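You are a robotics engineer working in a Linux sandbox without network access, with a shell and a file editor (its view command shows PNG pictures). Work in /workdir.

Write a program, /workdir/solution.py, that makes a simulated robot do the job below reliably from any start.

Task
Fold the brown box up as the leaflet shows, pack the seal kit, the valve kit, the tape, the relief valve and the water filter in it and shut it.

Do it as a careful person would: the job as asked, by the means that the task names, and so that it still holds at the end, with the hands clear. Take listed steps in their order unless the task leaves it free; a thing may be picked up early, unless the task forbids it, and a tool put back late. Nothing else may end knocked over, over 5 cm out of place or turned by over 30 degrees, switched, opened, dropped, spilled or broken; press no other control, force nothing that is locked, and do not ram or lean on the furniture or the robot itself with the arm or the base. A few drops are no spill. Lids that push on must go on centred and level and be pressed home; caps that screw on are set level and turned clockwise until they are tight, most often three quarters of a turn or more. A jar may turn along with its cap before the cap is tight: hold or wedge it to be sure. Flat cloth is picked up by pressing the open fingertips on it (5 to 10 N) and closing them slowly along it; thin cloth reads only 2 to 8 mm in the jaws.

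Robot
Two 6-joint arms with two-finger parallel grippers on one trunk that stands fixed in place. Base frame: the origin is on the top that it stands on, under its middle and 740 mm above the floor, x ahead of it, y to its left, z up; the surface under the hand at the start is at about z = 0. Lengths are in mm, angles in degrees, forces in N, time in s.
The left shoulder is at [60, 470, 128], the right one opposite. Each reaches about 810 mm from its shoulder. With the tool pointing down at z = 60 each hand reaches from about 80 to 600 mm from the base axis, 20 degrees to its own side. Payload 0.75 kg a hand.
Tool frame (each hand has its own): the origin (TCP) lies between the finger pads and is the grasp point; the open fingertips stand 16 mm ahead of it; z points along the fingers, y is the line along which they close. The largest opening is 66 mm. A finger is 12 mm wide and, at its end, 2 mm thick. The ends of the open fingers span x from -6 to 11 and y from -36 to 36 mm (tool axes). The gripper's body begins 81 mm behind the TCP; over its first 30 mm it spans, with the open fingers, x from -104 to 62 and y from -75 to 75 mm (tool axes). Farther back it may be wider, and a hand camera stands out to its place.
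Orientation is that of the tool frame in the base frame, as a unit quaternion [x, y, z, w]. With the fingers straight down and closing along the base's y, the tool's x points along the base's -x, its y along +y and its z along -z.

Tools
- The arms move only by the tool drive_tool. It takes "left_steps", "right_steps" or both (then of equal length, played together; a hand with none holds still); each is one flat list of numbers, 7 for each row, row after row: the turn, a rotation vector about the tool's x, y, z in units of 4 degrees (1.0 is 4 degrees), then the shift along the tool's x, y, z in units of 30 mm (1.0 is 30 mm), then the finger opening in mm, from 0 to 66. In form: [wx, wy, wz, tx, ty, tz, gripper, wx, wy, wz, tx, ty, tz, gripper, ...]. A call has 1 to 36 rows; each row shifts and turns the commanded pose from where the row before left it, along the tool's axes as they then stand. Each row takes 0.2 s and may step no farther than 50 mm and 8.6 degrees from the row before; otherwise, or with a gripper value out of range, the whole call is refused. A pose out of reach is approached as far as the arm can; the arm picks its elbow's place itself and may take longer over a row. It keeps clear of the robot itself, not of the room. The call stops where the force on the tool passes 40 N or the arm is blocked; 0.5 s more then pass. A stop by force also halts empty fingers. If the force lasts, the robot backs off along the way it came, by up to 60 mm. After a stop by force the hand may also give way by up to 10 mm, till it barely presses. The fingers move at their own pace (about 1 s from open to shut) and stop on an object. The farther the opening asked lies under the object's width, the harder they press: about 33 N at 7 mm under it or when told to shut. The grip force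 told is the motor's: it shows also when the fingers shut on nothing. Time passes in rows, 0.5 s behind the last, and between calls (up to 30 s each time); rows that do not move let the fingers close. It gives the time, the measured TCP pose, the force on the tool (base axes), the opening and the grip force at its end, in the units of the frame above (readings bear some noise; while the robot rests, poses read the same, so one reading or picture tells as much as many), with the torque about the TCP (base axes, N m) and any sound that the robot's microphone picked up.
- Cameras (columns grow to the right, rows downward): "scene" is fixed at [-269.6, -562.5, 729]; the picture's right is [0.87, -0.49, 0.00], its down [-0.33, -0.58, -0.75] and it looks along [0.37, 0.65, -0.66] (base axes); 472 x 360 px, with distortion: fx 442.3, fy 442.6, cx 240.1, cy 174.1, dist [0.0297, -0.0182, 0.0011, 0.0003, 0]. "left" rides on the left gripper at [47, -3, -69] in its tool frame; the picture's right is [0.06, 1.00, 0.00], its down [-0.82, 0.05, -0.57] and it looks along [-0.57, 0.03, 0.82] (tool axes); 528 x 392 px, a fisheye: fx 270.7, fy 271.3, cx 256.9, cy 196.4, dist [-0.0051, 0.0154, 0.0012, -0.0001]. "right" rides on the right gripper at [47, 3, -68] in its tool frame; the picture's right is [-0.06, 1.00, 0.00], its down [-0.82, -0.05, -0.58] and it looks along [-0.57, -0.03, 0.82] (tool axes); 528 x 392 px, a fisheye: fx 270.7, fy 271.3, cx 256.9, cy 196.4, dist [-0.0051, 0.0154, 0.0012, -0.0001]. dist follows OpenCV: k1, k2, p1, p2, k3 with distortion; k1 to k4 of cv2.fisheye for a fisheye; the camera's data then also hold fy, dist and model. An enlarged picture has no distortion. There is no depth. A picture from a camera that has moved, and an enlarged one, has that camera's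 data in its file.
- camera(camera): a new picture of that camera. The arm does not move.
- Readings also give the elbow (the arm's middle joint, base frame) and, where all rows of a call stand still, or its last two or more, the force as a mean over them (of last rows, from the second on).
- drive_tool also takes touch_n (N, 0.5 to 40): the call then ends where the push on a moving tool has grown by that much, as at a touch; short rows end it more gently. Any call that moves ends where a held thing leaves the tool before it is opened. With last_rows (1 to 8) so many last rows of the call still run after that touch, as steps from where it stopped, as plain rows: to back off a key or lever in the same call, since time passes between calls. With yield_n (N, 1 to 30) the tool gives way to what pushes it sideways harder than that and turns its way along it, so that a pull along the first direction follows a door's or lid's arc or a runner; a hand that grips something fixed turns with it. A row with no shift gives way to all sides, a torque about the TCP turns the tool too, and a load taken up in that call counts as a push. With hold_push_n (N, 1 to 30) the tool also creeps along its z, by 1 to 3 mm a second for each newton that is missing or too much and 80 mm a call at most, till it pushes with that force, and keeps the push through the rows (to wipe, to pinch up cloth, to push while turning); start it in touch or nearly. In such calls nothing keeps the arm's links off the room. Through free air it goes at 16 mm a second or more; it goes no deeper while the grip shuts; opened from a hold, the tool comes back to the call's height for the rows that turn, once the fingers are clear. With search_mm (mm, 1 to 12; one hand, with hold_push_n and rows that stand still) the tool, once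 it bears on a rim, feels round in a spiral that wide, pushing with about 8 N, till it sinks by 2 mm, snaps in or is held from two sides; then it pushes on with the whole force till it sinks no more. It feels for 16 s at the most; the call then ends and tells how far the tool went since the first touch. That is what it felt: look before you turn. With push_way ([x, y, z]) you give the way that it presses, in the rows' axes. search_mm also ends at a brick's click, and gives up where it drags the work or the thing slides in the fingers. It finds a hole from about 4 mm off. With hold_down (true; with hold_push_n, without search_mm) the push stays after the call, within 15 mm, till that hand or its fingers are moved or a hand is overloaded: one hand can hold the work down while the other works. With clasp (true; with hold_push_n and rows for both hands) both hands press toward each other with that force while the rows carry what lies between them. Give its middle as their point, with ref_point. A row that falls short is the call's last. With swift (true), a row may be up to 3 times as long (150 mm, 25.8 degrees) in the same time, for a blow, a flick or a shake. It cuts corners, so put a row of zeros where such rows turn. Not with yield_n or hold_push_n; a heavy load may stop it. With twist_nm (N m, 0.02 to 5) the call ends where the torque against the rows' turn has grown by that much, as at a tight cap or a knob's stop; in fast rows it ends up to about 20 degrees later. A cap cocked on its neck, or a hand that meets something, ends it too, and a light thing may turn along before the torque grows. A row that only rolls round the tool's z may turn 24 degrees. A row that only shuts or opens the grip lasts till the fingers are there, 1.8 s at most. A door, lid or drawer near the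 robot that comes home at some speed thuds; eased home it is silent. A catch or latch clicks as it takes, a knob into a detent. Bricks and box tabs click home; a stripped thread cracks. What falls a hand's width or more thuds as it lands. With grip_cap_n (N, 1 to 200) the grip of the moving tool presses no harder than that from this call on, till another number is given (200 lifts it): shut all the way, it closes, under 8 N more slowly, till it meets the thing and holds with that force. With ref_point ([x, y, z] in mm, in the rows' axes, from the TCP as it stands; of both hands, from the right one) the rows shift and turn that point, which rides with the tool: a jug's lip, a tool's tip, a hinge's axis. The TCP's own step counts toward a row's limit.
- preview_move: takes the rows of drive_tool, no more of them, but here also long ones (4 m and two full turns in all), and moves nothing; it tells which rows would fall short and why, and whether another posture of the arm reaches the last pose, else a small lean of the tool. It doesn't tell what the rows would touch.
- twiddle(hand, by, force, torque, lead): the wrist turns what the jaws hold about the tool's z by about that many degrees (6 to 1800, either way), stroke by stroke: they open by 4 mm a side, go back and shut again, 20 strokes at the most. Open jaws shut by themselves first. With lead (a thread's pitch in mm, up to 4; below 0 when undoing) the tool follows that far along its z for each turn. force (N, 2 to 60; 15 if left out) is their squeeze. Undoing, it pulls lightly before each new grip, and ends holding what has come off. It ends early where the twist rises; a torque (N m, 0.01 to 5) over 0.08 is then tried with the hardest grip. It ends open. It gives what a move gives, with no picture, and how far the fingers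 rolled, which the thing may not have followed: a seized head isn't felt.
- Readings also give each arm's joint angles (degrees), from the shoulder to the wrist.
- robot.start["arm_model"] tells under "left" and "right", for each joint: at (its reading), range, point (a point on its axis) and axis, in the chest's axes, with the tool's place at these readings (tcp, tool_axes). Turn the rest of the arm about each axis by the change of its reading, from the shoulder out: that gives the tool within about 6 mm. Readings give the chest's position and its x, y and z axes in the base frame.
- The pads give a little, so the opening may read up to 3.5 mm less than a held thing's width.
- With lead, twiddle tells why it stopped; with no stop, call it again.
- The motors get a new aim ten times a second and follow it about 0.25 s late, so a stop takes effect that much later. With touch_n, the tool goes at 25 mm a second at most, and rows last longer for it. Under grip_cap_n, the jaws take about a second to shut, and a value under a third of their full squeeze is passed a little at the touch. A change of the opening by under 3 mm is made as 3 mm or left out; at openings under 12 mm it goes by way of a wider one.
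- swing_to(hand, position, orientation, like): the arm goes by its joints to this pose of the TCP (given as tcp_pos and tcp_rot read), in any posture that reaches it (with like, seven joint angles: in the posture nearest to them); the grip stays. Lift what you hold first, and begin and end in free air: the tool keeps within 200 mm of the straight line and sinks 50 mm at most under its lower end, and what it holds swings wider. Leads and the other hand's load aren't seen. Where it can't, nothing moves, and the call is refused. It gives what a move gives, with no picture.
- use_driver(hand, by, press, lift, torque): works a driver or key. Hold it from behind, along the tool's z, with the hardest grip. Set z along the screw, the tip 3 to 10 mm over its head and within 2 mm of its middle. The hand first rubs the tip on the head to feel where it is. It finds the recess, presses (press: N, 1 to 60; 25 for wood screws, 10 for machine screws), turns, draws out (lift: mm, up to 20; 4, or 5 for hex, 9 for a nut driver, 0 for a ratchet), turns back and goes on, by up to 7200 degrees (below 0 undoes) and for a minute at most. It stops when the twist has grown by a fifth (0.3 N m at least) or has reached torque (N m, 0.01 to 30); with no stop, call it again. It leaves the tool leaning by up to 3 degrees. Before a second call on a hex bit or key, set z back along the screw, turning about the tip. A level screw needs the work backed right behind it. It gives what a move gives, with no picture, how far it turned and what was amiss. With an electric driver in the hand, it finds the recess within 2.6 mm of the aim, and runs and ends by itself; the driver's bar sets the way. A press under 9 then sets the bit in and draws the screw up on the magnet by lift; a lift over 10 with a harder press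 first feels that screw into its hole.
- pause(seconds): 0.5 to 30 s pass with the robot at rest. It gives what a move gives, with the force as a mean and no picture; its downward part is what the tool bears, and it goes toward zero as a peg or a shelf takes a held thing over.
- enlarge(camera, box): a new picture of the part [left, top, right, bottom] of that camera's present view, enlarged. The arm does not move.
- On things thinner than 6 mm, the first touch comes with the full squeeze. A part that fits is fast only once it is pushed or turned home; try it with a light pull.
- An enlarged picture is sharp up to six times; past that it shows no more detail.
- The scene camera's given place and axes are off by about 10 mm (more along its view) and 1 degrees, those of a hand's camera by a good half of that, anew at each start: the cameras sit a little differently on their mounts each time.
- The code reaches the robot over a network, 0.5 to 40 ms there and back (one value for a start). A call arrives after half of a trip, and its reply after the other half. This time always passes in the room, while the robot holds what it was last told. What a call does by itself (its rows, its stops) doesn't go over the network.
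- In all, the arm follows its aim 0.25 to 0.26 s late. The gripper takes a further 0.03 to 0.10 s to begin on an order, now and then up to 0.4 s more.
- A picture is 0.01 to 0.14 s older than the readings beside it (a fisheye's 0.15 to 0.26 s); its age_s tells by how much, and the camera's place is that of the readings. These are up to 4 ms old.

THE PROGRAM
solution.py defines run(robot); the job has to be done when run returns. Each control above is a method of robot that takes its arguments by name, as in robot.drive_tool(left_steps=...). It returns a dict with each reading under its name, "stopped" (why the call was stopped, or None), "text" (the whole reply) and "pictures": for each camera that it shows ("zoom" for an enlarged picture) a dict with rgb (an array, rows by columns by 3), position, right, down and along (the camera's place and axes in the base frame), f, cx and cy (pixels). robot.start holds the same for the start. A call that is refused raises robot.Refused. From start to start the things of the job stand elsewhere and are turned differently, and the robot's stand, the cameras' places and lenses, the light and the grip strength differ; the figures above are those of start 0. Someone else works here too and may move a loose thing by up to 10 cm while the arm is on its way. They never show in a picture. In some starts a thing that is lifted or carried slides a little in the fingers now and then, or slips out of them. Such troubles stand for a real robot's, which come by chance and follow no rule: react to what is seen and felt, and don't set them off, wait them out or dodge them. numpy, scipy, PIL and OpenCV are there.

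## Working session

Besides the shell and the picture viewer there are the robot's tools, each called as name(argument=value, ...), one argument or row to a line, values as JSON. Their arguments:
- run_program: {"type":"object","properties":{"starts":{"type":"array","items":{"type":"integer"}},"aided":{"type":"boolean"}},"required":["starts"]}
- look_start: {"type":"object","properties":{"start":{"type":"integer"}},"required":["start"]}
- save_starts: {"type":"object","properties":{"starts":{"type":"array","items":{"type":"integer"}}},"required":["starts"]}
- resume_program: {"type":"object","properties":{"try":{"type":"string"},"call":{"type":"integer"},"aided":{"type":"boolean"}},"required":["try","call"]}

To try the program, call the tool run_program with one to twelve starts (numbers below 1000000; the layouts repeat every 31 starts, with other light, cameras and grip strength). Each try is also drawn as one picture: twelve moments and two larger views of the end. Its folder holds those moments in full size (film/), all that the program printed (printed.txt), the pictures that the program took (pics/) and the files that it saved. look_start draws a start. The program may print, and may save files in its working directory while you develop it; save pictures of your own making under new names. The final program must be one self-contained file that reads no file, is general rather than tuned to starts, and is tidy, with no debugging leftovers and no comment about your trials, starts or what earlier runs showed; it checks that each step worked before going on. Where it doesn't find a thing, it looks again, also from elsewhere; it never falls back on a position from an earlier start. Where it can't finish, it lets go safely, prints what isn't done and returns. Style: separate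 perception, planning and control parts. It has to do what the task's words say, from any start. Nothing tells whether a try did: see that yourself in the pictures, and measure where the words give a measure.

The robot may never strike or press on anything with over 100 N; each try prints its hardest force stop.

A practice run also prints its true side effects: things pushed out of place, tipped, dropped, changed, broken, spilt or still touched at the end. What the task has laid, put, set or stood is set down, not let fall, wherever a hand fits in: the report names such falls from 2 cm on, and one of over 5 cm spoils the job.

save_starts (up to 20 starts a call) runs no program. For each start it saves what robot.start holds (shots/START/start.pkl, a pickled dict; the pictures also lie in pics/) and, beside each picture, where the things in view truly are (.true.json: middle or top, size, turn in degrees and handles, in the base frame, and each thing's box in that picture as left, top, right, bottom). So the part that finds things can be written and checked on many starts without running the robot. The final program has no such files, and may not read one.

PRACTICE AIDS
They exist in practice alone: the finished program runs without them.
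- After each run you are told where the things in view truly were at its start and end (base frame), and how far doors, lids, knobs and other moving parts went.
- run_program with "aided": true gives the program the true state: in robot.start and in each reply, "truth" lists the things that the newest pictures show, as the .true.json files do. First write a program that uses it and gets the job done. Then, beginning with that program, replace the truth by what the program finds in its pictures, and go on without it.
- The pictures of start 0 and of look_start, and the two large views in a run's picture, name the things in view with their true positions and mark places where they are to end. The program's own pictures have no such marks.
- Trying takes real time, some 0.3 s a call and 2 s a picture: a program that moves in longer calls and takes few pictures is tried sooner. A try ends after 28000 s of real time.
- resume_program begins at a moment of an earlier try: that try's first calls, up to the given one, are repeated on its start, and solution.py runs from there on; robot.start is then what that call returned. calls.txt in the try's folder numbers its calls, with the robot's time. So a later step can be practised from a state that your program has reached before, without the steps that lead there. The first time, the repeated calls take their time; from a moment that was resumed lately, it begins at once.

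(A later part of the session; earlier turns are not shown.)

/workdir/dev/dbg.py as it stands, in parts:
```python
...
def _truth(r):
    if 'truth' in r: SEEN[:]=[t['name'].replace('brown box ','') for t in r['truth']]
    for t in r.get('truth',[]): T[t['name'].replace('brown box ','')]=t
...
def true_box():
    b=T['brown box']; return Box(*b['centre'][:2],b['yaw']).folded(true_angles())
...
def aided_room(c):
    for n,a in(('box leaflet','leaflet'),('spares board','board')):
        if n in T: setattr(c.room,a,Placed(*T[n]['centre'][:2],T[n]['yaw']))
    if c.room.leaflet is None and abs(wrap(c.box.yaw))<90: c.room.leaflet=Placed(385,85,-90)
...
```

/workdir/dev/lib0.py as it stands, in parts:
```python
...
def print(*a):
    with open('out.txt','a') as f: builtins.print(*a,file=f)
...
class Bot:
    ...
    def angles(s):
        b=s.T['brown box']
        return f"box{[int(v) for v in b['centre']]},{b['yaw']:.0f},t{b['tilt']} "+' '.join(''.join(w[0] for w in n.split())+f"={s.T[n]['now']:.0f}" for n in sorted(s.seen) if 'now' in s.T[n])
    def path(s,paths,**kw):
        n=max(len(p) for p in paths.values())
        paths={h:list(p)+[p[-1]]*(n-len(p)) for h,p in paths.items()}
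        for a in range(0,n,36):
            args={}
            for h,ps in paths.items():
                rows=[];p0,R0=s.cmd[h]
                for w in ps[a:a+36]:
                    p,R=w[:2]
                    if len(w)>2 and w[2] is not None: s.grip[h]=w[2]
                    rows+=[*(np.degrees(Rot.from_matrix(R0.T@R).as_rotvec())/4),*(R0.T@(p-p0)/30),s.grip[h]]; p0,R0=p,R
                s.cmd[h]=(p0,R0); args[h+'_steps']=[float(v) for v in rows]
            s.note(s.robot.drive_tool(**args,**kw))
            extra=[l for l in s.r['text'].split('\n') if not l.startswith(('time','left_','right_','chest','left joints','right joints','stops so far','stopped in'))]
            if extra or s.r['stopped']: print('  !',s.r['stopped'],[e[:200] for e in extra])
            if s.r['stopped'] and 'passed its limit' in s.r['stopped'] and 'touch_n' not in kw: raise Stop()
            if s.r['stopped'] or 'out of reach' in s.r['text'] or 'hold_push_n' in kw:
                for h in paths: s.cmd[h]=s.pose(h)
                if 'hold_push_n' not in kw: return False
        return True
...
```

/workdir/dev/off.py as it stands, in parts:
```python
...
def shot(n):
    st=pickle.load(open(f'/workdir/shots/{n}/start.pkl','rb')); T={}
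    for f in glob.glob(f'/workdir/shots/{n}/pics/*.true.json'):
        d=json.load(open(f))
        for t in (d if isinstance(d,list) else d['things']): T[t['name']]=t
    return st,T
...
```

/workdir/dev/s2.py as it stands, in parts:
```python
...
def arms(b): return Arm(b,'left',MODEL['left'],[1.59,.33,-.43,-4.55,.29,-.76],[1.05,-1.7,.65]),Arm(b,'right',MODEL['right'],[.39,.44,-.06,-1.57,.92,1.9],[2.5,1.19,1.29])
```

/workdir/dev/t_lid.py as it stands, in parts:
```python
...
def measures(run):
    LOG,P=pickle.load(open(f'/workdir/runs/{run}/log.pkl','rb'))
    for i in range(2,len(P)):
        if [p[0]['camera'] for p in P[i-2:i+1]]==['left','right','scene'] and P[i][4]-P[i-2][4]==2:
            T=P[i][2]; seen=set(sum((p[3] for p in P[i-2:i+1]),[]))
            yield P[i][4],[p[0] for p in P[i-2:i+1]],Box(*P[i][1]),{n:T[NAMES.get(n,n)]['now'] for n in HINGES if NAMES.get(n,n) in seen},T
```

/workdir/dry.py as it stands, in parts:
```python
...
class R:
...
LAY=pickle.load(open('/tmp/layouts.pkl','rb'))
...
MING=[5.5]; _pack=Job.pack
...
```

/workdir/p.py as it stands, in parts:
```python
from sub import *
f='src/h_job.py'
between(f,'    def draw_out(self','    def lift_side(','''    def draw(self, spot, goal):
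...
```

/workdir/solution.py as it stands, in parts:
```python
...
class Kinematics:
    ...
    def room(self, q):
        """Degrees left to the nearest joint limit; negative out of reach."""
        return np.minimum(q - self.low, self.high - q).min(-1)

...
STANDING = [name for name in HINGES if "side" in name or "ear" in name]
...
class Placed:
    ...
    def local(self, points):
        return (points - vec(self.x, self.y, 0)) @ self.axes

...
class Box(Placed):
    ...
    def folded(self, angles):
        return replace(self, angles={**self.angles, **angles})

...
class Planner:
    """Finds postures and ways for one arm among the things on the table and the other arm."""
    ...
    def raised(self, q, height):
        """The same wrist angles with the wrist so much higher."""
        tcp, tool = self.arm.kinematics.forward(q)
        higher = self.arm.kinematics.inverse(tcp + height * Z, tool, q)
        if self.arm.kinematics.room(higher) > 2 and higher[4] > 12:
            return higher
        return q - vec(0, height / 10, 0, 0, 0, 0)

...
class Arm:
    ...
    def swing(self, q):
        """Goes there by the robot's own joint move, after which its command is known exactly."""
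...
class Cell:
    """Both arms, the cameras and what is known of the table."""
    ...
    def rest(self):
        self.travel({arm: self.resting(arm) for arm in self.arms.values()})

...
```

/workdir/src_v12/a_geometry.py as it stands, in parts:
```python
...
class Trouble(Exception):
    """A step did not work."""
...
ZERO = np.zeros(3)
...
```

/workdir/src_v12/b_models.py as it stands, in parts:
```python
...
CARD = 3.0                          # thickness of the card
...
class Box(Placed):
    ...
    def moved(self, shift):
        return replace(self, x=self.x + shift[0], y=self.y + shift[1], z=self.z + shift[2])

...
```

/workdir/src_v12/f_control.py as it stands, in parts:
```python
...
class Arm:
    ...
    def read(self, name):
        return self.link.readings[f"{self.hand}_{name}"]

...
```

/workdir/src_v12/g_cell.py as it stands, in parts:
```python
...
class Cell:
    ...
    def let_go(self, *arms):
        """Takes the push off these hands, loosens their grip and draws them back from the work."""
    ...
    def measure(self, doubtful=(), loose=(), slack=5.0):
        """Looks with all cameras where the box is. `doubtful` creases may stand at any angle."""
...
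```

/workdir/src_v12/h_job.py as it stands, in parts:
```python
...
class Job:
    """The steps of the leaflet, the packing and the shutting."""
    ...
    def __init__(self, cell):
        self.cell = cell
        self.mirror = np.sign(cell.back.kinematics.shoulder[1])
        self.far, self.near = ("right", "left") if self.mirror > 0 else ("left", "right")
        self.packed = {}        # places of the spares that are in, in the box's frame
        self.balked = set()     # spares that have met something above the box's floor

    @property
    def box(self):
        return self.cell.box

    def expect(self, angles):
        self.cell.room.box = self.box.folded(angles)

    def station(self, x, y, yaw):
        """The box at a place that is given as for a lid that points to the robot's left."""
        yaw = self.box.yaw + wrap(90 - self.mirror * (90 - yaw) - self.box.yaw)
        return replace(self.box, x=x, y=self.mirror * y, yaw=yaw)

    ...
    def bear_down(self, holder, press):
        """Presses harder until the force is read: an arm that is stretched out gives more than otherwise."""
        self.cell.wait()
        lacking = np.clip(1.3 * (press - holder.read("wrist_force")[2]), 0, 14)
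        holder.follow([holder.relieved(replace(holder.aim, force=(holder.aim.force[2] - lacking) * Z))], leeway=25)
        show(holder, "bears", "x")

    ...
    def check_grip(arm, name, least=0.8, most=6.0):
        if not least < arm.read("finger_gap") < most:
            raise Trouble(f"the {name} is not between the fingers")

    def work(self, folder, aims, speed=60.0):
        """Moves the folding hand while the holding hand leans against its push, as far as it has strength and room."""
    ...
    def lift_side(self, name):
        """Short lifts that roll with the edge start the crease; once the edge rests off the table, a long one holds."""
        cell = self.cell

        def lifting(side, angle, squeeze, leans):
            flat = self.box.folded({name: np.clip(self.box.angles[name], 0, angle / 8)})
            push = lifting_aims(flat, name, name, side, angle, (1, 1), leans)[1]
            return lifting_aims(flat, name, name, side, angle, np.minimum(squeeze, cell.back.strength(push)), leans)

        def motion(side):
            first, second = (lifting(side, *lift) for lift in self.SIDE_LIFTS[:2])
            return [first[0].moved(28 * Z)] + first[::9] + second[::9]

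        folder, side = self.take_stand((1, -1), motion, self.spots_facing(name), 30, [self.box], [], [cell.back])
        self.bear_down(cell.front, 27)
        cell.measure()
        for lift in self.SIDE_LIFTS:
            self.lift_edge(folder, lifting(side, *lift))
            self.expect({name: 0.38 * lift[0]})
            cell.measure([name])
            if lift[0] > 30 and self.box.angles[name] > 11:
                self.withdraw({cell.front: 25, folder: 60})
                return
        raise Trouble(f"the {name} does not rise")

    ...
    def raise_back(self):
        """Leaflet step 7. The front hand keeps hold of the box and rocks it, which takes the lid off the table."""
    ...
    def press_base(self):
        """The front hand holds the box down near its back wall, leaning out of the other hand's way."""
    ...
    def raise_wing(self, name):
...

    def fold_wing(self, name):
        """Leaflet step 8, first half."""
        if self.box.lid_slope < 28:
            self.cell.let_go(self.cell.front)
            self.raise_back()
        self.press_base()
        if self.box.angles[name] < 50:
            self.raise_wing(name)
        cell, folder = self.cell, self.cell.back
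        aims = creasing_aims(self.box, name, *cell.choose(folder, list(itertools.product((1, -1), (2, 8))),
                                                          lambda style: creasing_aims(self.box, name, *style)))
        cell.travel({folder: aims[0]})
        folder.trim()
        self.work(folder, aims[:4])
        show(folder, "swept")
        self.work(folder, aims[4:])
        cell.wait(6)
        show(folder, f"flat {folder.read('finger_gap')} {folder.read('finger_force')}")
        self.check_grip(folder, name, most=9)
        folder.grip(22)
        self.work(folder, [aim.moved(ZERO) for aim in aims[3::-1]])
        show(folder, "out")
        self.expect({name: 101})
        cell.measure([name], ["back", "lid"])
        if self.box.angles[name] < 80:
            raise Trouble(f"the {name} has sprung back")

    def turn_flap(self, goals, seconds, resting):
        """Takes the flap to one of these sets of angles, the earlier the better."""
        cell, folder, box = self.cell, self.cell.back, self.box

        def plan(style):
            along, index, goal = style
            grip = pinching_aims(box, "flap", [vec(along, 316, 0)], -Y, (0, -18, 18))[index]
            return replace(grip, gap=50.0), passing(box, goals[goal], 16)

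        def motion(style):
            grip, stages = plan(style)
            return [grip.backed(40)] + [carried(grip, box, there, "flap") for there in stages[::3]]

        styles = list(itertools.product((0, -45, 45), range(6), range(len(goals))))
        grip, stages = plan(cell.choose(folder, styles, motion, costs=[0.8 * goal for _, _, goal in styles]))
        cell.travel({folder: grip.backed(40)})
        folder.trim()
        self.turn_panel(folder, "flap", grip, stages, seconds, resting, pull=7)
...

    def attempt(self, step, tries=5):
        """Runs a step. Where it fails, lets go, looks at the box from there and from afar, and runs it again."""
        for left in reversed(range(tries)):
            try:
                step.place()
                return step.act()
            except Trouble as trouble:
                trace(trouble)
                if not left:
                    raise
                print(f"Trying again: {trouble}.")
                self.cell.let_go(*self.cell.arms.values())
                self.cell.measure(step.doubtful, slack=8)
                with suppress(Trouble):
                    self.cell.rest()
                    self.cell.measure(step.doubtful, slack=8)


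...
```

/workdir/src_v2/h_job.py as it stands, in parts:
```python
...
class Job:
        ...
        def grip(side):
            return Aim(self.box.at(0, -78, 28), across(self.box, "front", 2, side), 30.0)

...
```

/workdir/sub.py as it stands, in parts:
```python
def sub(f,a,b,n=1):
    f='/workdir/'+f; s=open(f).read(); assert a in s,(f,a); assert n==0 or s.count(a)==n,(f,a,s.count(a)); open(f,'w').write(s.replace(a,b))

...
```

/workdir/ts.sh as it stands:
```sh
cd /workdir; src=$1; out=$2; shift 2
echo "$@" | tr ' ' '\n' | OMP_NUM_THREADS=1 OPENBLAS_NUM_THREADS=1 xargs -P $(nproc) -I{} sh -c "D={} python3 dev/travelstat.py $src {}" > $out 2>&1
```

View /workdir/view/inc2.png

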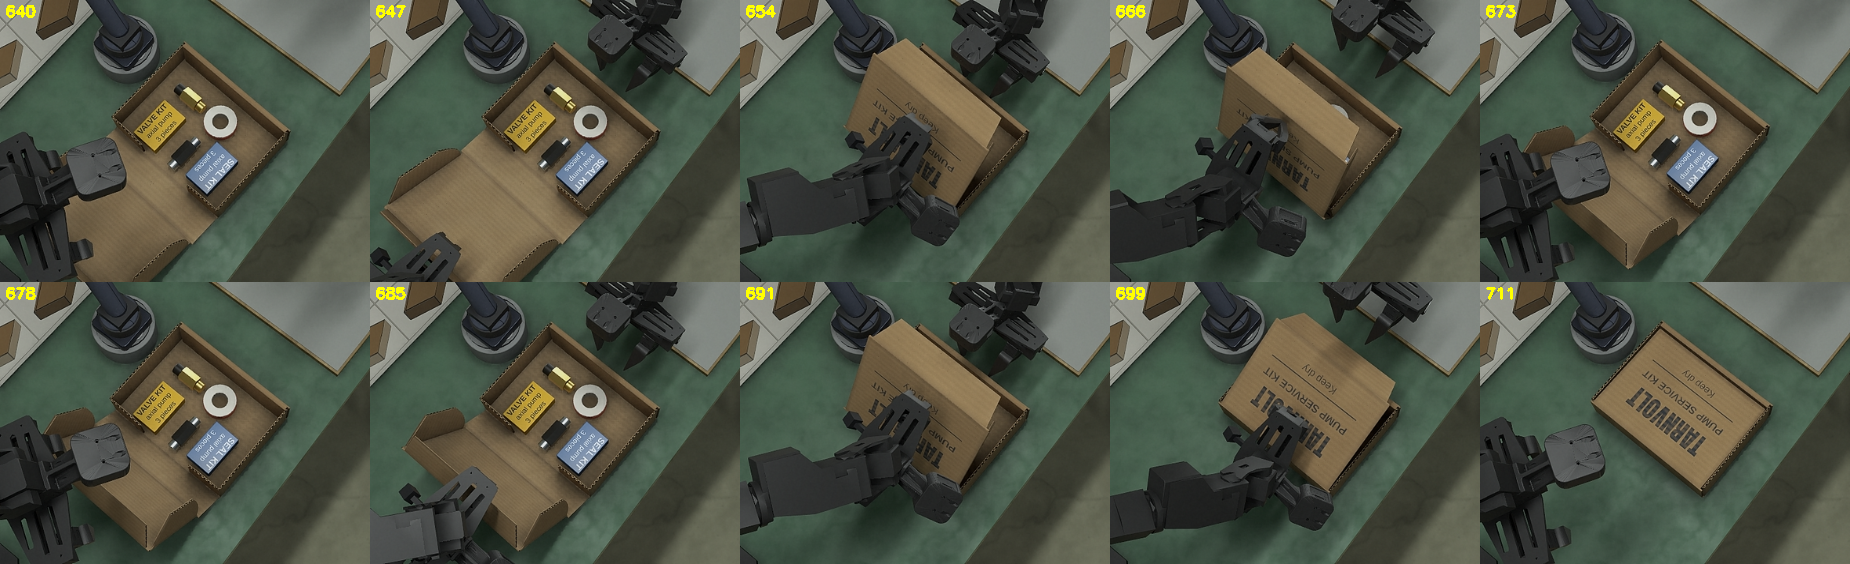

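```bash
cd /workdir && python3 - <<'E'
from sub import sub
h='src/h_job.py'
sub(h,'''    def fold_wing(self, name):
        """Leaflet step 8, first half."""
        if self.box.lid_slope < 28:
            self.cell.let_go(self.cell.front)
            self.raise_back()
        self.press_base()
        if self.box.angles[name] < 50:
            self.raise_wing(name)
        cell, folder = self.cell, self.cell.back
''','''    def crease_wing(self, name):
        """Squeezes a raised wing flat on the lid; tells whether the fingers have felt two layers of card."""
        cell, folder = self.cell, self.cell.back
''')
sub(h,'''        self.check_grip(folder, name, most=9)
        folder.grip(22)
''','''        self.check_grip(folder, name, most=9)
        thickness = folder.read("finger_gap")
        folder.grip(22)
''')
sub(h,'''        self.expect({name: 101})
        cell.measure([name], ["back", "lid"])
        if self.box.angles[name] < 80:
            raise Trouble(f"the {name} has sprung back")
''','''        self.expect({name: 101})
        return thickness > CARD

    def fold_wing(self, name):
        """Leaflet step 8, first half.

        The leaflet's brown drawings may pass for a wing in the pictures, so a fold that is felt twice counts too.
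        """
        cell, felt = self.cell, 0
        if self.box.lid_slope < 28:
            cell.let_go(cell.front)
            self.raise_back()
        self.press_base()
        if self.box.angles[name] < 50:
            self.raise_wing(name)
        for _ in range(3):
            felt += self.crease_wing(name)
            cell.measure([name] if felt < 2 else [], ["back", "lid"])
            if self.box.angles[name] > 80:
                return
        raise Trouble(f"the {name} has sprung back")
''')
E
for f in $(grep -l "^flat.*lw~8[0-9]" runs/07[134]_*/out.txt); do echo $f; sed -n '/CHECKPOINT s8 /,/CHECKPOINT s11 /p' $f | grep "lw" | sed -E 's/\([^)]*\)//g; s/ +/ /g' | cut -c1-120; tail -1 $f | cut -c1-200; done
```

```text
runs/071_start425/out.txt
held #431 l e F g2 [170 35 9] rim~80 inner=99 back=37 lid=10 flap=-4 lw=116
off #434 l e F g30 [170 35 9] rim~80 inner=99 back=36 lid=12 flap=-4 lw=65
swept #436 l e F g44 [170 34 9] rim~80 inner=99 back=35 lid=11 flap=-4 lw=124
flat 5.0 33.3 #438 l e F g5 [170 33 10] rim~80 inner=99 back=31 lid=18 flap=-4 lw=172
out #440 l e F g44 [170 33 10] rim~80 inner=99 back=32 lid=12 flap=-4 lw=88
meas #444 t700 [ 1.5 -0.4 -0.2] lw 100/88 back 31/32 lid 10/12
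CHECKPOINT s9 call 445 t 701.3 [170 34 10] rim~80 inner=99 back=32 lid=12 flap=-4 lw=88
grip #449 l e F g2 [170 34 10] rim~80 inner=99 back=32 lid=10 flap~-4 lw~88
held #451 l e F g2 [170 34 10] rim~80 inner=99 back=30 lid=11 flap=-4 rw=115 lw~88
off #454 l e F g30 [170 34 10] rim~80 inner=99 back=31 lid=12 flap=-4 rw=65 lw~88
swept #456 l e F g44 [170 35 10] rim~80 inner=99 back=32 lid=11 flap=-4 rw=120 lw~88
flat 3.7 33.5 #458 l e F g4 [170 34 10] rim~80 inner=99 back=33 lid=10 flap=-4 rw=172 lw~88
out #460 l e F g44 [170 34 10] rim~80 inner=99 back=31 lid=9 flap~-4 rw=102 lw~88
CHECKPOINT s10 call 465 t 751.3 [170 35 10] rim~80 inner=99 back=31 lid=9 flap~-4 rw=102 lw~88
grip #503 l e F g2 [179 29 4] rim~80 inner=99 back=32 lid=9 flap=6 rw=102 lw~88
held #505 l e F g2 [179 28 4] rim~80 inner=99 back=15 lid=20 flap=109 rw=102 lw~88
off #508 l e F g30 [179 28 4] rim~80 inner=99 back=28 lid~12 flap=60 rw=102 lw~88
CHECKPOINT s11 call 515 t 826.6 [179 30 4] rim=80 inner=99 back=27 lid~12 flap~60 rw~102 lw~88
real 2075 cpu 82 [180 25 6] rim=80 inner=99 back=89 lid=94 flap~86 rw~102 lw~88
runs/074_start437/out.txt
held #388 l e F g2 [164 49 8] rim~80 inner=100 back=32 lid=13 flap=-4 rw~-1 lw=114
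off #391 l e F g30 [163 49 8] rim=80 inner=100 back=33 lid~13 flap~-4 rw~-1 lw=64
swept #393 l e F g44 [163 49 8] rim~80 inner=100 back=33 lid=13 flap=-4 rw~-1 lw=120
flat 4.6 20.2 #395 l e F g5 [164 49 8] rim~80 inner=100 back=30 lid=18 flap=-4 rw~-1 lw=172
out #397 l e F g44 [164 49 8] rim=80 inner=100 back=32 lid~12 flap~-4 rw~-1 lw=87
meas #401 t646 [-1.1 -0.2 -0.3] lw 94/87 back 30/32 lid 14/12
CHECKPOINT s9 call 402 t 647.4 [164 49 8] rim=80 inner=100 back=32 lid~12 flap~-4 rw~-1 lw=87
grip #406 l e F g2 [163 49 8] rim=80 inner=100 back=32 lid~12 flap~-4 lw~87
held #408 l e F g2 [163 49 8] rim~80 inner=100 back=31 lid=12 flap=-4 rw=115 lw~87
off #411 l e F g30 [164 49 8] rim~80 inner=100 back=30 lid~12 flap=-4 rw=65 lw~87
swept #413 l e F g44 [163 49 8] rim~80 inner=100 back=32 lid=12 flap=-4 rw=121 lw~87
flat 4.9 20.5 #415 l e F g5 [163 49 8] rim~80 inner=100 back=30 lid=15 flap=-4 rw=172 lw~87
out #417 l e F g44 [163 49 8] rim=80 inner=100 back=31 lid~11 flap~-4 rw=102 lw~87
CHECKPOINT s10 call 422 t 697.7 [163 49 8] rim=80 inner=100 back=31 lid~11 flap~-4 rw=102 lw~87
grip #460 l e F g2 [173 33 -1] rim~80 inner=100 back=33 lid=10 flap=-4 rw=102 lw~87
held #462 l e F g2 [173 33 -1] rim~80 inner=100 back=15 lid=13 flap=108 rw=102 lw~87
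off #465 l e F g30 [173 33 -1] rim~80 inner=100 back=30 lid=13 flap=60 rw=102 lw~87
CHECKPOINT s11 call 472 t 774.8 [173 32 -1] rim=80 inner=100 back=29 lid~13 flap=60 rw~102 lw~87
real 1758 cpu 94 [176 26 0] rim=80 inner=99 back=88 lid=94 flap=86 rw~102 lw~87
```

```bash
cd /workdir && python3 - <<'E'
from sub import sub
sub('src/h_job.py','''        self.work(folder, [aim.moved(ZERO) for aim in aims[3::-1]])
''','''        self.work(folder, [aim.moved(ZERO, gap=None) for aim in aims[3:0:-1]] + aims[:1])
''')
import pickle,glob,numpy as np
np.set_printoptions(precision=0,suppress=True,linewidth=200)
for d in sorted(glob.glob('runs/074_start*')):
    LOG,_=pickle.load(open(d+'/log.pkl','rb')); out=[]
    txt=open(d+'/out.txt').read()
    for e in LOG:
        for h,v in e.items():
            if v[3][2]<-29.5: out.append(f"{-v[3][2]:.0f}/{np.hypot(*v[3][:2]):.0f}>{v[6][2]:.0f},{np.hypot(*v[6][:2]):.0f}={np.linalg.norm(v[6]):.0f}")
    print(d[-3:],txt.count('TROUBLE') and txt.count('passed its limit'),' '.join(out[:7]))
E
```

```text
328 0 30/2>18,2=19 42/2>26,13=29 42/2>25,13=29 42/13>25,10=27 42/11>30,20=36 42/2>26,1=26 42/2>26,2=26
436 2 30/0>17,0=17 42/0>26,17=31 42/0>25,15=29 42/13>25,11=27 42/11>27,19=33 42/0>23,8=25 42/0>24,9=26
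437 0 30/0>19,13=23 39/0>23,16=28 39/0>24,13=27 39/13>24,11=26 39/9>23,7=24 39/0>23,7=24 39/0>23,8=25
439 0 30/2>18,8=20 43/3>24,8=25 43/3>25,8=26 43/13>24,14=28 43/11>25,13=28 43/3>26,5=26 43/3>27,11=29
440 0 30/0>17,10=20 42/0>23,13=26 42/0>23,14=26 42/12>25,17=31 42/11>24,20=31 42/0>24,6=25 42/0>23,7=24
443 0 30/0>16,3=16 42/0>23,4=23 42/0>22,4=23 42/13>24,13=27 42/11>24,14=28 42/0>24,3=24 42/0>24,4=24
449 0 30/0>17,5=18 43/0>24,6=25 43/0>23,7=24 43/13>24,12=27 43/10>27,13=29 43/0>26,4=26 43/0>25,6=26
453 0 30/3>20,14=24 39/3>23,6=24 39/3>22,7=23 39/13>24,12=27 39/10>25,15=29 39/3>24,9=26 39/3>23,10=25
456 9 30/0>17,1=17 42/0>23,12=26 42/0>24,10=27 42/3>2,4=4 30/0>15,2=15 44/0>26,20=32 44/0>26,18=32
458 2 30/0>18,9=20 42/0>23,7=24 42/0>23,8=24 42/12>24,11=27 42/11>22,12=25 42/0>24,10=26 42/0>24,10=26
461 0 30/1>17,1=17 42/2>20,8=22 42/2>20,7=21 42/2>19,8=21 42/10>22,10=24 42/11>21,14=25 42/2>20,6=21
463 0 30/0>18,12=22 42/0>24,19=31 42/0>24,12=27 42/13>23,19=29 42/10>23,10=25 42/0>25,3=26 42/0>25,3=25
```

```bash
cd /workdir && python3 - <<'E'
from sub import sub
h='src/h_job.py'
sub(h,'''        self.balked = set()     # spares that have met something above the box's floor
''','''        self.balked = set()     # spares that have met something above the box's floor
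        self.overloads = 0      # stops by force in the present step
''')
sub(h,'self.bear_down(cell.front, 27)','self.bear_down(cell.front, max(21, 27 - 2.5 * self.overloads))')
sub(h,'''    def attempt(self, step, tries=5):
        """Runs a step. Where it fails, lets go, looks at the box from there and from afar, and runs it again."""
''','''    def attempt(self, step, tries=6):
        """Runs a step. Where it fails, lets go, looks at the box from there and from afar, and runs it again."""
        self.overloads = 0
''')
sub(h,'''                print(f"Trying again: {trouble}.")
''','''                print(f"Trying again to {step.name}: {trouble}.")
                self.overloads += "force on the tool" in str(trouble)
''')
E
cat src/*.py dev/dbg.py dev/e.py > /tmp/dev_v13.py; ./ts.sh /tmp/dev_v13.py /tmp/ts13.txt 3 11; cat /tmp/ts13.txt
cat > /tmp/twing.py <<'E'
import sys
sys.argv=['x','/tmp/dev_v13.py']
exec(open('/workdir/dev/travelstat.py').read())
def note(*a,once=None): a[0] in('TROUBLE','TIGHT') and print(*a)
for lay,gap,seen in((3,4.2,12),(22,4.2,12),(11,4.2,12),(3,2.0,58)):
    st,tr=shot(lay); st['truth']=list(LAY[lay].values()); T.clear(); _truth(st); MING[0]=gap
    c=Cell(R(st)); CELL[0]=c; c.room.box=b=true_box(); aided_room(c); c.back,c.front=sorted(c.arms.values(),key=lambda arm:-b.local(arm.kinematics.shoulder)[1])
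    for a in c.arms.values(): a.swing(Planner(a,c.room).raised(a.q,30))
    j=Job(c); c.room.box=j.station(170,36,8).folded({**dict.fromkeys(STANDING,90),**j.LOCKED,'back':33,'lid':11}); c.rest(); log=[]
    def m(d=(),l=(),**k):
        log.append(list(d))
        for n in d: j.expect({n:seen})
    c.measure=m
    try: j.fold_wing(f'{j.far} wing'); print(lay,gap,seen,'accepted',log)
    except Trouble as t: print(lay,gap,seen,'refused:',t,log)
E
D=w python3 /tmp/twing.py
./fin.sh && python3 lint.py solution.py; python3 -c "import solution" && cp solution.py final_v13.py && rm -rf src_v13 && cp -r src src_v13; diff final_v12.py final_v13.py | grep -c '^[<>]'
```

```text
11 CHECKPOINT s17 636
11 real 52 cpu 52 [196
3 CHECKPOINT s17 619
3 real 53 cpu 52 [88 1
3 4.2 12 accepted [[], [], ['right wing'], []]
22 4.2 12 accepted [[], [], ['right wing'], []]
11 4.2 12 accepted [[], [], ['left wing'], []]
3 2.0 58 refused: the right wing has sprung back [[], [], ['right wing'], ['right wing'], ['right wing']]
unused def run 2589
45
```

run_program(
  starts=[716,809,812,815,817,821,825,828,830,832,834,835],
)

```text
start 716: the program ran to its end; ended at 925 s after 564 calls; force stops 0; side effects: none; picture: runs/079_start716/film.png
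truly, at the start (base frame, mm): brown box middle [88.0, 169.0, 2.0], turned 15.0 degrees; seal kit middle [29.0, -149.0, 22.0], turned -14.0 degrees; brown box inside top [87.0, 170.0, 3.0], turned 15.0 degrees; valve kit middle [9.0, -247.0, 22.0], turned -9.0 degrees; tape middle [127.0, -170.0, 21.0], turned -102.0 degrees; relief valve middle [112.0, -269.0, 23.0], turned -102.0 degrees; water filter middle [205.0, -237.0, 23.0], turned -12.0 degrees; brown box right lid wing middle [151.0, 408.0, 2.0], turned to 0.0 degrees (shut 90.0, open 0.0); orange t-shirt middle [616.0, -284.0, 46.0], its own corners (two of the hem, then the upper outer ends) [[518.0, -241.0, 2.0], [550.0, -260.0, 1.0], [520.0, -324.0, 30.0], [520.0, -309.0, 4.0]], the middle of its top edge [675.0, -305.0, 79.0], 12% lying open; brown box right back ear middle [189.0, 307.0, 2.0], turned to 0.0 degrees (shut 90.0, open 0.0); brown box right side middle [216.0, 203.0, 2.0], turned to 0.0 degrees (shut 90.0, open 0.0); spares board middle [102.0, -216.0, 6.0], turned -102.0 degrees; box leaflet middle [390.0, 80.0, 133.0], turned -92.0 degrees
truly, at the end (base frame, mm): brown box back wall middle [178.0, 124.0, 28.0], turned to 87.8 degrees (shut 90.0, open 0.0); spares board middle [102.0, -216.0, 6.0], turned -102.0 degrees; brown box left back ear middle [101.0, 122.0, 28.0], turned to 89.5 degrees (shut 90.0, open 0.0); brown box lid middle [176.0, 49.0, 51.0], turned to 94.6 degrees (shut 90.0, open 0.0); brown box wall top middle [174.0, -37.0, 55.0], turned to 78.8 degrees (shut 90.0, open 0.0); box leaflet middle [390.0, 80.0, 133.0], turned -92.0 degrees; brown box front wall middle [174.0, -40.0, 28.0], turned to 89.6 degrees (shut 90.0, open 0.0); brown box inner wall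 middle [174.0, -33.0, 30.0], turned to 100.3 degrees (shut 90.0, open 0.0); brown box lid flap middle [174.0, -29.0, 26.0], turned to 85.2 degrees (shut 90.0, open 0.0); brown box left lid wing middle [78.0, 48.0, 31.0], turned to 101.1 degrees (shut 90.0, open 0.0); brown box right side middle [282.0, 39.0, 28.0], turned to 91.2 degrees (shut 90.0, open 0.0); brown box left side middle [69.0, 44.0, 28.0], turned to 89.8 degrees (shut 90.0, open 0.0)
truly, parts that move: brown box right lid wing turns from 90 (shut) to 0 (open) degrees: 0 at the start, -0.3 to 172 on the way, 103.2 at the end; brown box right back ear turns from 90 (shut) to 0 (open) degrees: 0 at the start, -67.7 to 152.9 on the way, 89.5 at the end; brown box right side turns from 90 (shut) to 0 (open) degrees: 0 at the start, 0 to 157.7 on the way, 91.2 at the end; brown box back wall turns from 90 (shut) to 0 (open) degrees: -0 at the start, -1.4 to 90.5 on the way, 87.8 at the end; brown box right front ear turns from 90 (shut) to 0 (open) degrees: -0 at the start, -67.7 to 153.1 on the way, 89.6 at the end; brown box front wall turns from 90 (shut) to 0 (open) degrees: -0 at the start, -2.5 to 90.5 on the way, 89.6 at the end; brown box lid turns from 90 (shut) to 0 (open) degrees: 0 at the start, -0.6 to 94.7 on the way, 94.6 at the end; brown box left back ear turns from 90 (shut) to 0 (open) degrees: 0 at the start, -69.7 to 153 on the way, 89.5 at the end
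The box is folded, packed and shut.

start 809: the program ran to its end; ended at 926 s after 552 calls; force stops 0; side effects: none; picture: runs/079_start809/film.png
truly, at the start (base frame, mm): brown box middle [88.0, 169.0, 2.0], turned 15.0 degrees; seal kit middle [29.0, -149.0, 22.0], turned -14.0 degrees; brown box inside top [87.0, 171.0, 3.0], turned 15.0 degrees; valve kit middle [9.0, -247.0, 22.0], turned -9.0 degrees; tape middle [127.0, -170.0, 21.0], turned -102.0 degrees; relief valve middle [112.0, -269.0, 23.0], turned -102.0 degrees; water filter middle [205.0, -237.0, 23.0], turned -12.0 degrees; orange t-shirt middle [617.0, -284.0, 46.0], its own corners (two of the hem, then the upper outer ends) [[518.0, -241.0, 2.0], [550.0, -259.0, 1.0], [520.0, -323.0, 30.0], [520.0, -309.0, 4.0]], the middle of its top edge [675.0, -305.0, 79.0], 12% lying open; brown box right lid wing middle [151.0, 408.0, 2.0], turned to 0.0 degrees (shut 90.0, open 0.0); brown box right back ear middle [189.0, 307.0, 2.0], turned to 0.0 degrees (shut 90.0, open 0.0); brown box right side middle [216.0, 203.0, 2.0], turned to 0.0 degrees (shut 90.0, open 0.0); spares board middle [102.0, -216.0, 6.0], turned -102.0 degrees; box leaflet middle [390.0, 80.0, 133.0], turned -92.0 degrees
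truly, at the end (base frame, mm): brown box middle [171.0, 22.0, 2.0], turned 0.0 degrees; spares board middle [102.0, -216.0, 6.0], turned -102.0 degrees; brown box wall top middle [171.0, -56.0, 55.0], turned to 79.9 degrees (shut 90.0, open 0.0); brown box back wall middle [170.0, 105.0, 28.0], turned to 87.8 degrees (shut 90.0, open 0.0); brown box front wall middle [171.0, -59.0, 28.0], turned to 89.6 degrees (shut 90.0, open 0.0); brown box inner wall middle [171.0, -52.0, 30.0], turned to 99.2 degrees (shut 90.0, open 0.0); brown box lid middle [171.0, 29.0, 51.0], turned to 94.6 degrees (shut 90.0, open 0.0); brown box lid flap middle [171.0, -48.0, 26.0], turned to 85.2 degrees (shut 90.0, open 0.0); box leaflet middle [392.0, 80.0, 133.0], turned -92.0 degrees; brown box right lid wing middle [269.0, 27.0, 31.0], turned to 101.3 degrees (shut 90.0, open 0.0); brown box right side middle [277.0, 23.0, 28.0], turned to 91.2 degrees (shut 90.0, open 0.0); brown box left lid wing middle [73.0, 27.0, 31.0], turned to 101.2 degrees (shut 90.0, open 0.0); brown box left side middle [64.0, 22.0, 28.0], turned to 90.4 degrees (shut 90.0, open 0.0)
truly, parts that move: brown box right lid wing turns from 90 (shut) to 0 (open) degrees: 0 at the start, 0 to 172 on the way, 101.3 at the end; brown box right back ear turns from 90 (shut) to 0 (open) degrees: 0 at the start, -66.8 to 157.3 on the way, 89.5 at the end; brown box right side turns from 90 (shut) to 0 (open) degrees: 0 at the start, 0 to 157.4 on the way, 91.2 at the end; brown box back wall turns from 90 (shut) to 0 (open) degrees: -0 at the start, -1.4 to 90.5 on the way, 87.8 at the end; brown box right front ear turns from 90 (shut) to 0 (open) degrees: -0 at the start, -66.8 to 150.9 on the way, 89.6 at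 the end; brown box front wall turns from 90 (shut) to 0 (open) degrees: -0 at the start, -0 to 90.5 on the way, 89.6 at the end; brown box lid turns from 90 (shut) to 0 (open) degrees: 0 at the start, -0.6 to 94.6 on the way, 94.6 at the end; brown box left lid wing turns from 90 (shut) to 0 (open) degrees: 0 at the start, -0.1 to 172 on the way, 101.2 at the end
The box is folded, packed and shut.

start 812: the program ran to its end; ended at 924 s after 591 calls; force stops 0; side effects: none; picture: runs/079_start812/film.png
truly, at the start (base frame, mm): brown box middle [90.0, 188.0, 2.0], turned -7.0 degrees; seal kit middle [45.0, -187.0, 22.0], turned -3.0 degrees; brown box inside top [90.0, 190.0, 3.0], turned -7.0 degrees; valve kit middle [42.0, -287.0, 22.0], turned 2.0 degrees; tape middle [145.0, -189.0, 21.0], turned -91.0 degrees; relief valve middle [147.0, -289.0, 23.0], turned -91.0 degrees; water filter middle [233.0, -241.0, 23.0], turned -1.0 degrees; brown box right lid wing middle [236.0, 387.0, 2.0], turned to 0.0 degrees (shut 90.0, open 0.0); spares board middle [128.0, -239.0, 6.0], turned -91.0 degrees; brown box right back ear middle [234.0, 280.0, 2.0], turned to 0.0 degrees (shut 90.0, open 0.0); brown box lid flap middle [126.0, 496.0, 2.0], turned to 0.0 degrees (shut 90.0, open 0.0); orange t-shirt middle [617.0, -284.0, 46.0], its own corners (two of the hem, then the upper outer ends) [[518.0, -241.0, 2.0], [550.0, -259.0, 1.0], [520.0, -323.0, 30.0], [520.0, -309.0, 4.0]], the middle of its top edge [675.0, -305.0, 79.0], 12% lying open; brown box lid middle [114.0, 398.0, 2.0], turned to 0.0 degrees (shut 90.0, open 0.0); brown box back wall middle [102.0, 296.0, 2.0], turned to -0.0 degrees (shut 90.0, open 0.0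); brown box right side middle [222.0, 173.0, 2.0], turned to 0.0 degrees (shut 90.0, open 0.0); box leaflet middle [458.0, 77.0, 133.0], turned -86.0 degrees
truly, at the end (base frame, mm): brown box middle [173.0, 26.0, 2.0], turned 4.0 degrees; spares board middle [128.0, -239.0, 6.0], turned -91.0 degrees; brown box back wall middle [167.0, 109.0, 28.0], turned to 87.8 degrees (shut 90.0, open 0.0); brown box wall top middle [179.0, -52.0, 55.0], turned to 80.4 degrees (shut 90.0, open 0.0); brown box lid middle [173.0, 33.0, 51.0], turned to 94.6 degrees (shut 90.0, open 0.0); brown box front wall middle [179.0, -55.0, 28.0], turned to 89.5 degrees (shut 90.0, open 0.0); brown box inner wall middle [178.0, -48.0, 30.0], turned to 98.7 degrees (shut 90.0, open 0.0); brown box lid flap middle [178.0, -44.0, 26.0], turned to 85.2 degrees (shut 90.0, open 0.0); brown box right lid wing middle [270.0, 38.0, 31.0], turned to 101.5 degrees (shut 90.0, open 0.0); brown box right side middle [279.0, 34.0, 28.0], turned to 91.2 degrees (shut 90.0, open 0.0); brown box left lid wing middle [75.0, 24.0, 31.0], turned to 102.2 degrees (shut 90.0, open 0.0); brown box left side middle [67.0, 19.0, 28.0], turned to 90.3 degrees (shut 90.0, open 0.0); box leaflet middle [458.0, 77.0, 133.0], turned -86.0 degrees
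truly, parts that move: brown box right lid wing turns from 90 (shut) to 0 (open) degrees: 0 at the start, 0 to 172 on the way, 101.5 at the end; brown box right back ear turns from 90 (shut) to 0 (open) degrees: 0 at the start, -67.7 to 155.2 on the way, 89.5 at the end; brown box lid flap turns from 90 (shut) to 0 (open) degrees: 0 at the start, -22.7 to 117 on the way, 85.2 at the end; brown box lid turns from 90 (shut) to 0 (open) degrees: 0 at the start, -0.7 to 94.6 on the way, 94.6 at the end; brown box back wall turns from 90 (shut) to 0 (open) degrees: -0 at the start, -1.3 to 90.5 on the way, 87.8 at the end; brown box right side turns from 90 (shut) to 0 (open) degrees: 0 at the start, 0 to 157.6 on the way, 91.2 at the end; brown box right front ear turns from 90 (shut) to 0 (open) degrees: -0 at the start, -67.8 to 152.5 on the way, 89.6 at the end; brown box front wall turns from 90 (shut) to 0 (open) degrees: -0 at the start, -1.6 to 90.4 on the way, 89.5 at the end
Trying again to fold the right wing in: a move fell short.
The box is folded, packed and shut.

start 815: the program ran to its end; ended at 914 s after 583 calls; force stops 0; side effects: none; picture: runs/079_start815/film.png
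truly, at the start (base frame, mm): brown box middle [73.0, 152.0, 2.0], turned 1.0 degrees; seal kit middle [22.0, -154.0, 22.0], turned 3.0 degrees; brown box inside top [73.0, 154.0, 3.0], turned 1.0 degrees; valve kit middle [30.0, -253.0, 22.0], turned 8.0 degrees; tape middle [121.0, -145.0, 21.0], turned -85.0 degrees; relief valve middle [135.0, -244.0, 23.0], turned -85.0 degrees; water filter middle [215.0, -187.0, 23.0], turned 5.0 degrees; brown box right lid wing middle [192.0, 368.0, 2.0], turned to 0.0 degrees (shut 90.0, open 0.0); brown box right back ear middle [204.0, 261.0, 2.0], turned to 0.0 degrees (shut 90.0, open 0.0); orange t-shirt middle [616.0, -284.0, 46.0], its own corners (two of the hem, then the upper outer ends) [[518.0, -241.0, 2.0], [550.0, -260.0, 1.0], [520.0, -324.0, 30.0], [520.0, -309.0, 4.0]], the middle of its top edge [675.0, -305.0, 79.0], 12% lying open; box leaflet middle [419.0, 118.0, 133.0], turned -97.0 degrees; brown box lid flap middle [68.0, 462.0, 2.0], turned to 0.0 degrees (shut 90.0, open 0.0); spares board middle [111.0, -196.0, 6.0], turned -85.0 degrees; brown box lid middle [70.0, 363.0, 2.0], turned to 0.0 degrees (shut 90.0, open 0.0); brown box right side middle [206.0, 154.0, 2.0], turned to 0.0 degrees (shut 90.0, open 0.0)
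truly, at the end (base frame, mm): brown box middle [172.0, 27.0, 2.0], turned 6.0 degrees; brown box back wall middle [164.0, 109.0, 28.0], turned to 87.8 degrees (shut 90.0, open 0.0); spares board middle [111.0, -196.0, 6.0], turned -85.0 degrees; brown box wall top middle [179.0, -51.0, 55.0], turned to 78.3 degrees (shut 90.0, open 0.0); brown box left back ear middle [87.0, 97.0, 28.0], turned to 89.5 degrees (shut 90.0, open 0.0); brown box front wall middle [180.0, -55.0, 28.0], turned to 89.6 degrees (shut 90.0, open 0.0); brown box lid middle [171.0, 34.0, 51.0], turned to 94.6 degrees (shut 90.0, open 0.0); brown box inner wall middle [179.0, -48.0, 30.0], turned to 100.8 degrees (shut 90.0, open 0.0); brown box lid flap middle [179.0, -43.0, 26.0], turned to 85.2 degrees (shut 90.0, open 0.0); box leaflet middle [419.0, 118.0, 133.0], turned -97.0 degrees; brown box right lid wing middle [269.0, 41.0, 31.0], turned to 101.6 degrees (shut 90.0, open 0.0); brown box right side middle [277.0, 37.0, 28.0], turned to 91.3 degrees (shut 90.0, open 0.0); brown box left lid wing middle [74.0, 22.0, 31.0], turned to 101.5 degrees (shut 90.0, open 0.0); brown box left side middle [66.0, 16.0, 28.0], turned to 89.8 degrees (shut 90.0, open 0.0)
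truly, parts that move: brown box right lid wing turns from 90 (shut) to 0 (open) degrees: 0 at the start, -0.4 to 172 on the way, 101.6 at the end; brown box right back ear turns from 90 (shut) to 0 (open) degrees: 0 at the start, -68.5 to 152.9 on the way, 89.5 at the end; brown box lid flap turns from 90 (shut) to 0 (open) degrees: 0 at the start, -25.2 to 120.7 on the way, 85.2 at the end; brown box lid turns from 90 (shut) to 0 (open) degrees: 0 at the start, -0.6 to 94.6 on the way, 94.6 at the end; brown box right side turns from 90 (shut) to 0 (open) degrees: 0 at the start, 0 to 158.2 on the way, 91.3 at the end; brown box back wall turns from 90 (shut) to 0 (open) degrees: -0 at the start, -1.3 to 90.5 on the way, 87.8 at the end; brown box right front ear turns from 90 (shut) to 0 (open) degrees: -0 at the start, -68.5 to 150.4 on the way, 89.6 at the end; brown box front wall turns from 90 (shut) to 0 (open) degrees: -0 at the start, -2.5 to 90.5 on the way, 89.6 at the end
The box is folded, packed and shut.

start 817: the program ran to its end; ended at 924 s after 583 calls; force stops 0; side effects: none; picture: runs/079_start817/film.png
truly, at the start (base frame, mm): brown box middle [196.0, -95.0, 2.0], turned -165.0 degrees; seal kit middle [247.0, 211.0, 22.0], turned 177.0 degrees; brown box inside top [196.0, -96.0, 3.0], turned -165.0 degrees; valve kit middle [249.0, 310.0, 22.0], turned -178.0 degrees; tape middle [147.0, 212.0, 21.0], turned 89.0 degrees; relief valve middle [144.0, 312.0, 23.0], turned 89.0 degrees; water filter middle [58.0, 264.0, 23.0], turned 179.0 degrees; brown box lid flap middle [278.0, -393.0, 2.0], turned to 0.0 degrees (shut 90.0, open 0.0); brown box left lid wing middle [371.0, -269.0, 2.0], turned to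 0.0 degrees (shut 90.0, open 0.0); brown box lid middle [252.0, -298.0, 2.0], turned to -0.0 degrees (shut 90.0, open 0.0); spares board middle [163.0, 262.0, 6.0], turned 89.0 degrees; brown box right lid wing middle [135.0, -334.0, 2.0], turned to 0.0 degrees (shut 90.0, open 0.0); brown box left back ear middle [353.0, -163.0, 2.0], turned to 0.0 degrees (shut 90.0, open 0.0); brown box back wall middle [225.0, -199.0, 2.0], turned to -0.0 degrees (shut 90.0, open 0.0); brown box right back ear middle [96.0, -234.0, 2.0], turned to 0.0 degrees (shut 90.0, open 0.0); brown box left front ear middle [295.0, 45.0, 2.0], turned to -0.0 degrees (shut 90.0, open 0.0)
truly, at the end (base frame, mm): spares board middle [163.0, 262.0, 6.0], turned 89.0 degrees; brown box back wall middle [172.0, -105.0, 28.0], turned to 87.8 degrees (shut 90.0, open 0.0); brown box wall top middle [179.0, 56.0, 55.0], turned to 79.2 degrees (shut 90.0, open 0.0); brown box front wall middle [179.0, 59.0, 28.0], turned to 89.6 degrees (shut 90.0, open 0.0); brown box inner wall middle [179.0, 52.0, 30.0], turned to 99.9 degrees (shut 90.0, open 0.0); brown box lid middle [176.0, -29.0, 51.0], turned to 94.6 degrees (shut 90.0, open 0.0); brown box lid flap middle [179.0, 48.0, 26.0], turned to 85.2 degrees (shut 90.0, open 0.0); brown box left lid wing middle [273.0, -31.0, 31.0], turned to 101.6 degrees (shut 90.0, open 0.0); brown box left side middle [282.0, -27.0, 28.0], turned to 91.2 degrees (shut 90.0, open 0.0); brown box right lid wing middle [78.0, -23.0, 31.0], turned to 101.5 degrees (shut 90.0, open 0.0); brown box right side middle [70.0, -18.0, 28.0], turned to 91.0 degrees (shut 90.0, open 0.0)
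truly, parts that move: brown box lid flap turns from 90 (shut) to 0 (open) degrees: 0 at the start, -22.2 to 120.3 on the way, 85.2 at the end; brown box left lid wing turns from 90 (shut) to 0 (open) degrees: 0 at the start, 0 to 172 on the way, 101.6 at the end; brown box lid turns from 90 (shut) to 0 (open) degrees: -0 at the start, -0.7 to 94.7 on the way, 94.6 at the end; brown box right lid wing turns from 90 (shut) to 0 (open) degrees: 0 at the start, 0 to 172 on the way, 101.5 at the end; brown box left back ear turns from 90 (shut) to 0 (open) degrees: 0 at the start, -72.5 to 154.3 on the way, 89.5 at the end; brown box back wall turns from 90 (shut) to 0 (open) degrees: -0 at the start, -1.1 to 90.5 on the way, 87.8 at the end; brown box right back ear turns from 90 (shut) to 0 (open) degrees: 0 at the start, -69 to 151.8 on the way, 89.5 at the end; brown box left front ear turns from 90 (shut) to 0 (open) degrees: -0 at the start, -72.5 to 152.2 on the way, 89.6 at the end
The box is folded, packed and shut.

start 821: the program ran to its end; ended at 978 s after 606 calls; force stops 1, the hardest at 52 N; side effects: none; picture: runs/079_start821/film.png
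truly, at the start (base frame, mm): brown box middle [80.0, 159.0, 2.0], turned 1.0 degrees; seal kit middle [19.0, -174.0, 22.0], turned 10.0 degrees; brown box inside top [80.0, 160.0, 3.0], turned 1.0 degrees; valve kit middle [39.0, -272.0, 22.0], turned 15.0 degrees; tape middle [117.0, -154.0, 21.0], turned -78.0 degrees; relief valve middle [142.0, -251.0, 23.0], turned -78.0 degrees; water filter middle [215.0, -185.0, 23.0], turned 12.0 degrees; brown box right lid wing middle [199.0, 375.0, 2.0], turned to 0.0 degrees (shut 90.0, open 0.0); brown box right back ear middle [211.0, 268.0, 2.0], turned to 0.0 degrees (shut 90.0, open 0.0); orange t-shirt middle [616.0, -284.0, 46.0], its own corners (two of the hem, then the upper outer ends) [[518.0, -241.0, 2.0], [550.0, -260.0, 1.0], [520.0, -324.0, 30.0], [520.0, -309.0, 4.0]], the middle of its top edge [675.0, -305.0, 79.0], 12% lying open; spares board middle [112.0, -206.0, 6.0], turned -78.0 degrees; brown box lid flap middle [76.0, 468.0, 2.0], turned to 0.0 degrees (shut 90.0, open 0.0); brown box lid middle [77.0, 370.0, 2.0], turned to 0.0 degrees (shut 90.0, open 0.0); brown box right side middle [213.0, 160.0, 2.0], turned to 0.0 degrees (shut 90.0, open 0.0); box leaflet middle [432.0, 68.0, 133.0], turned -94.0 degrees; brown box back wall middle [78.0, 267.0, 2.0], turned to -0.0 degrees (shut 90.0, open 0.0)
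truly, at the end (base frame, mm): brown box middle [178.0, 27.0, 2.0], turned 5.0 degrees; spares board middle [112.0, -206.0, 6.0], turned -78.0 degrees; brown box back wall middle [170.0, 110.0, 28.0], turned to 87.8 degrees (shut 90.0, open 0.0); brown box wall top middle [185.0, -51.0, 55.0], turned to 80.7 degrees (shut 90.0, open 0.0); brown box left back ear middle [93.0, 98.0, 28.0], turned to 89.5 degrees (shut 90.0, open 0.0); brown box front wall middle [185.0, -54.0, 28.0], turned to 89.5 degrees (shut 90.0, open 0.0); brown box lid middle [177.0, 34.0, 51.0], turned to 94.6 degrees (shut 90.0, open 0.0); brown box inner wall middle [185.0, -47.0, 30.0], turned to 98.5 degrees (shut 90.0, open 0.0); brown box lid flap middle [184.0, -42.0, 26.0], turned to 85.2 degrees (shut 90.0, open 0.0); brown box right lid wing middle [275.0, 41.0, 31.0], turned to 101.7 degrees (shut 90.0, open 0.0); brown box right side middle [283.0, 37.0, 28.0], turned to 91.1 degrees (shut 90.0, open 0.0); brown box left lid wing middle [80.0, 23.0, 31.0], turned to 101.5 degrees (shut 90.0, open 0.0); box leaflet middle [432.0, 68.0, 133.0], turned -94.0 degrees; brown box left side middle [72.0, 17.0, 28.0], turned to 90.0 degrees (shut 90.0, open 0.0)
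truly, parts that move: brown box right lid wing turns from 90 (shut) to 0 (open) degrees: 0 at the start, 0 to 172 on the way, 101.7 at the end; brown box right back ear turns from 90 (shut) to 0 (open) degrees: 0 at the start, -69.1 to 154.1 on the way, 89.5 at the end; brown box lid flap turns from 90 (shut) to 0 (open) degrees: 0 at the start, -24.6 to 118.6 on the way, 85.2 at the end; brown box lid turns from 90 (shut) to 0 (open) degrees: 0 at the start, -0.7 to 94.6 on the way, 94.6 at the end; brown box right side turns from 90 (shut) to 0 (open) degrees: 0 at the start, 0 to 158.1 on the way, 91.1 at the end; brown box back wall turns from 90 (shut) to 0 (open) degrees: -0 at the start, -1.4 to 90.5 on the way, 87.8 at the end; brown box right front ear turns from 90 (shut) to 0 (open) degrees: -0 at the start, -69.2 to 153.2 on the way, 89.6 at the end; brown box front wall turns from 90 (shut) to 0 (open) degrees: -0 at the start, -2.1 to 90.4 on the way, 89.5 at the end
Trying again to pack the seal kit: stopped in row 7 (right hand): the force on the tool passed its limit at 52 N (the readings are from after the stop); the commanded pose is now the measured one.
The box is folded, packed and shut.

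start 825: the program ran to its end; ended at 951 s after 565 calls; force stops 0; side effects: none; picture: runs/079_start825/film.png
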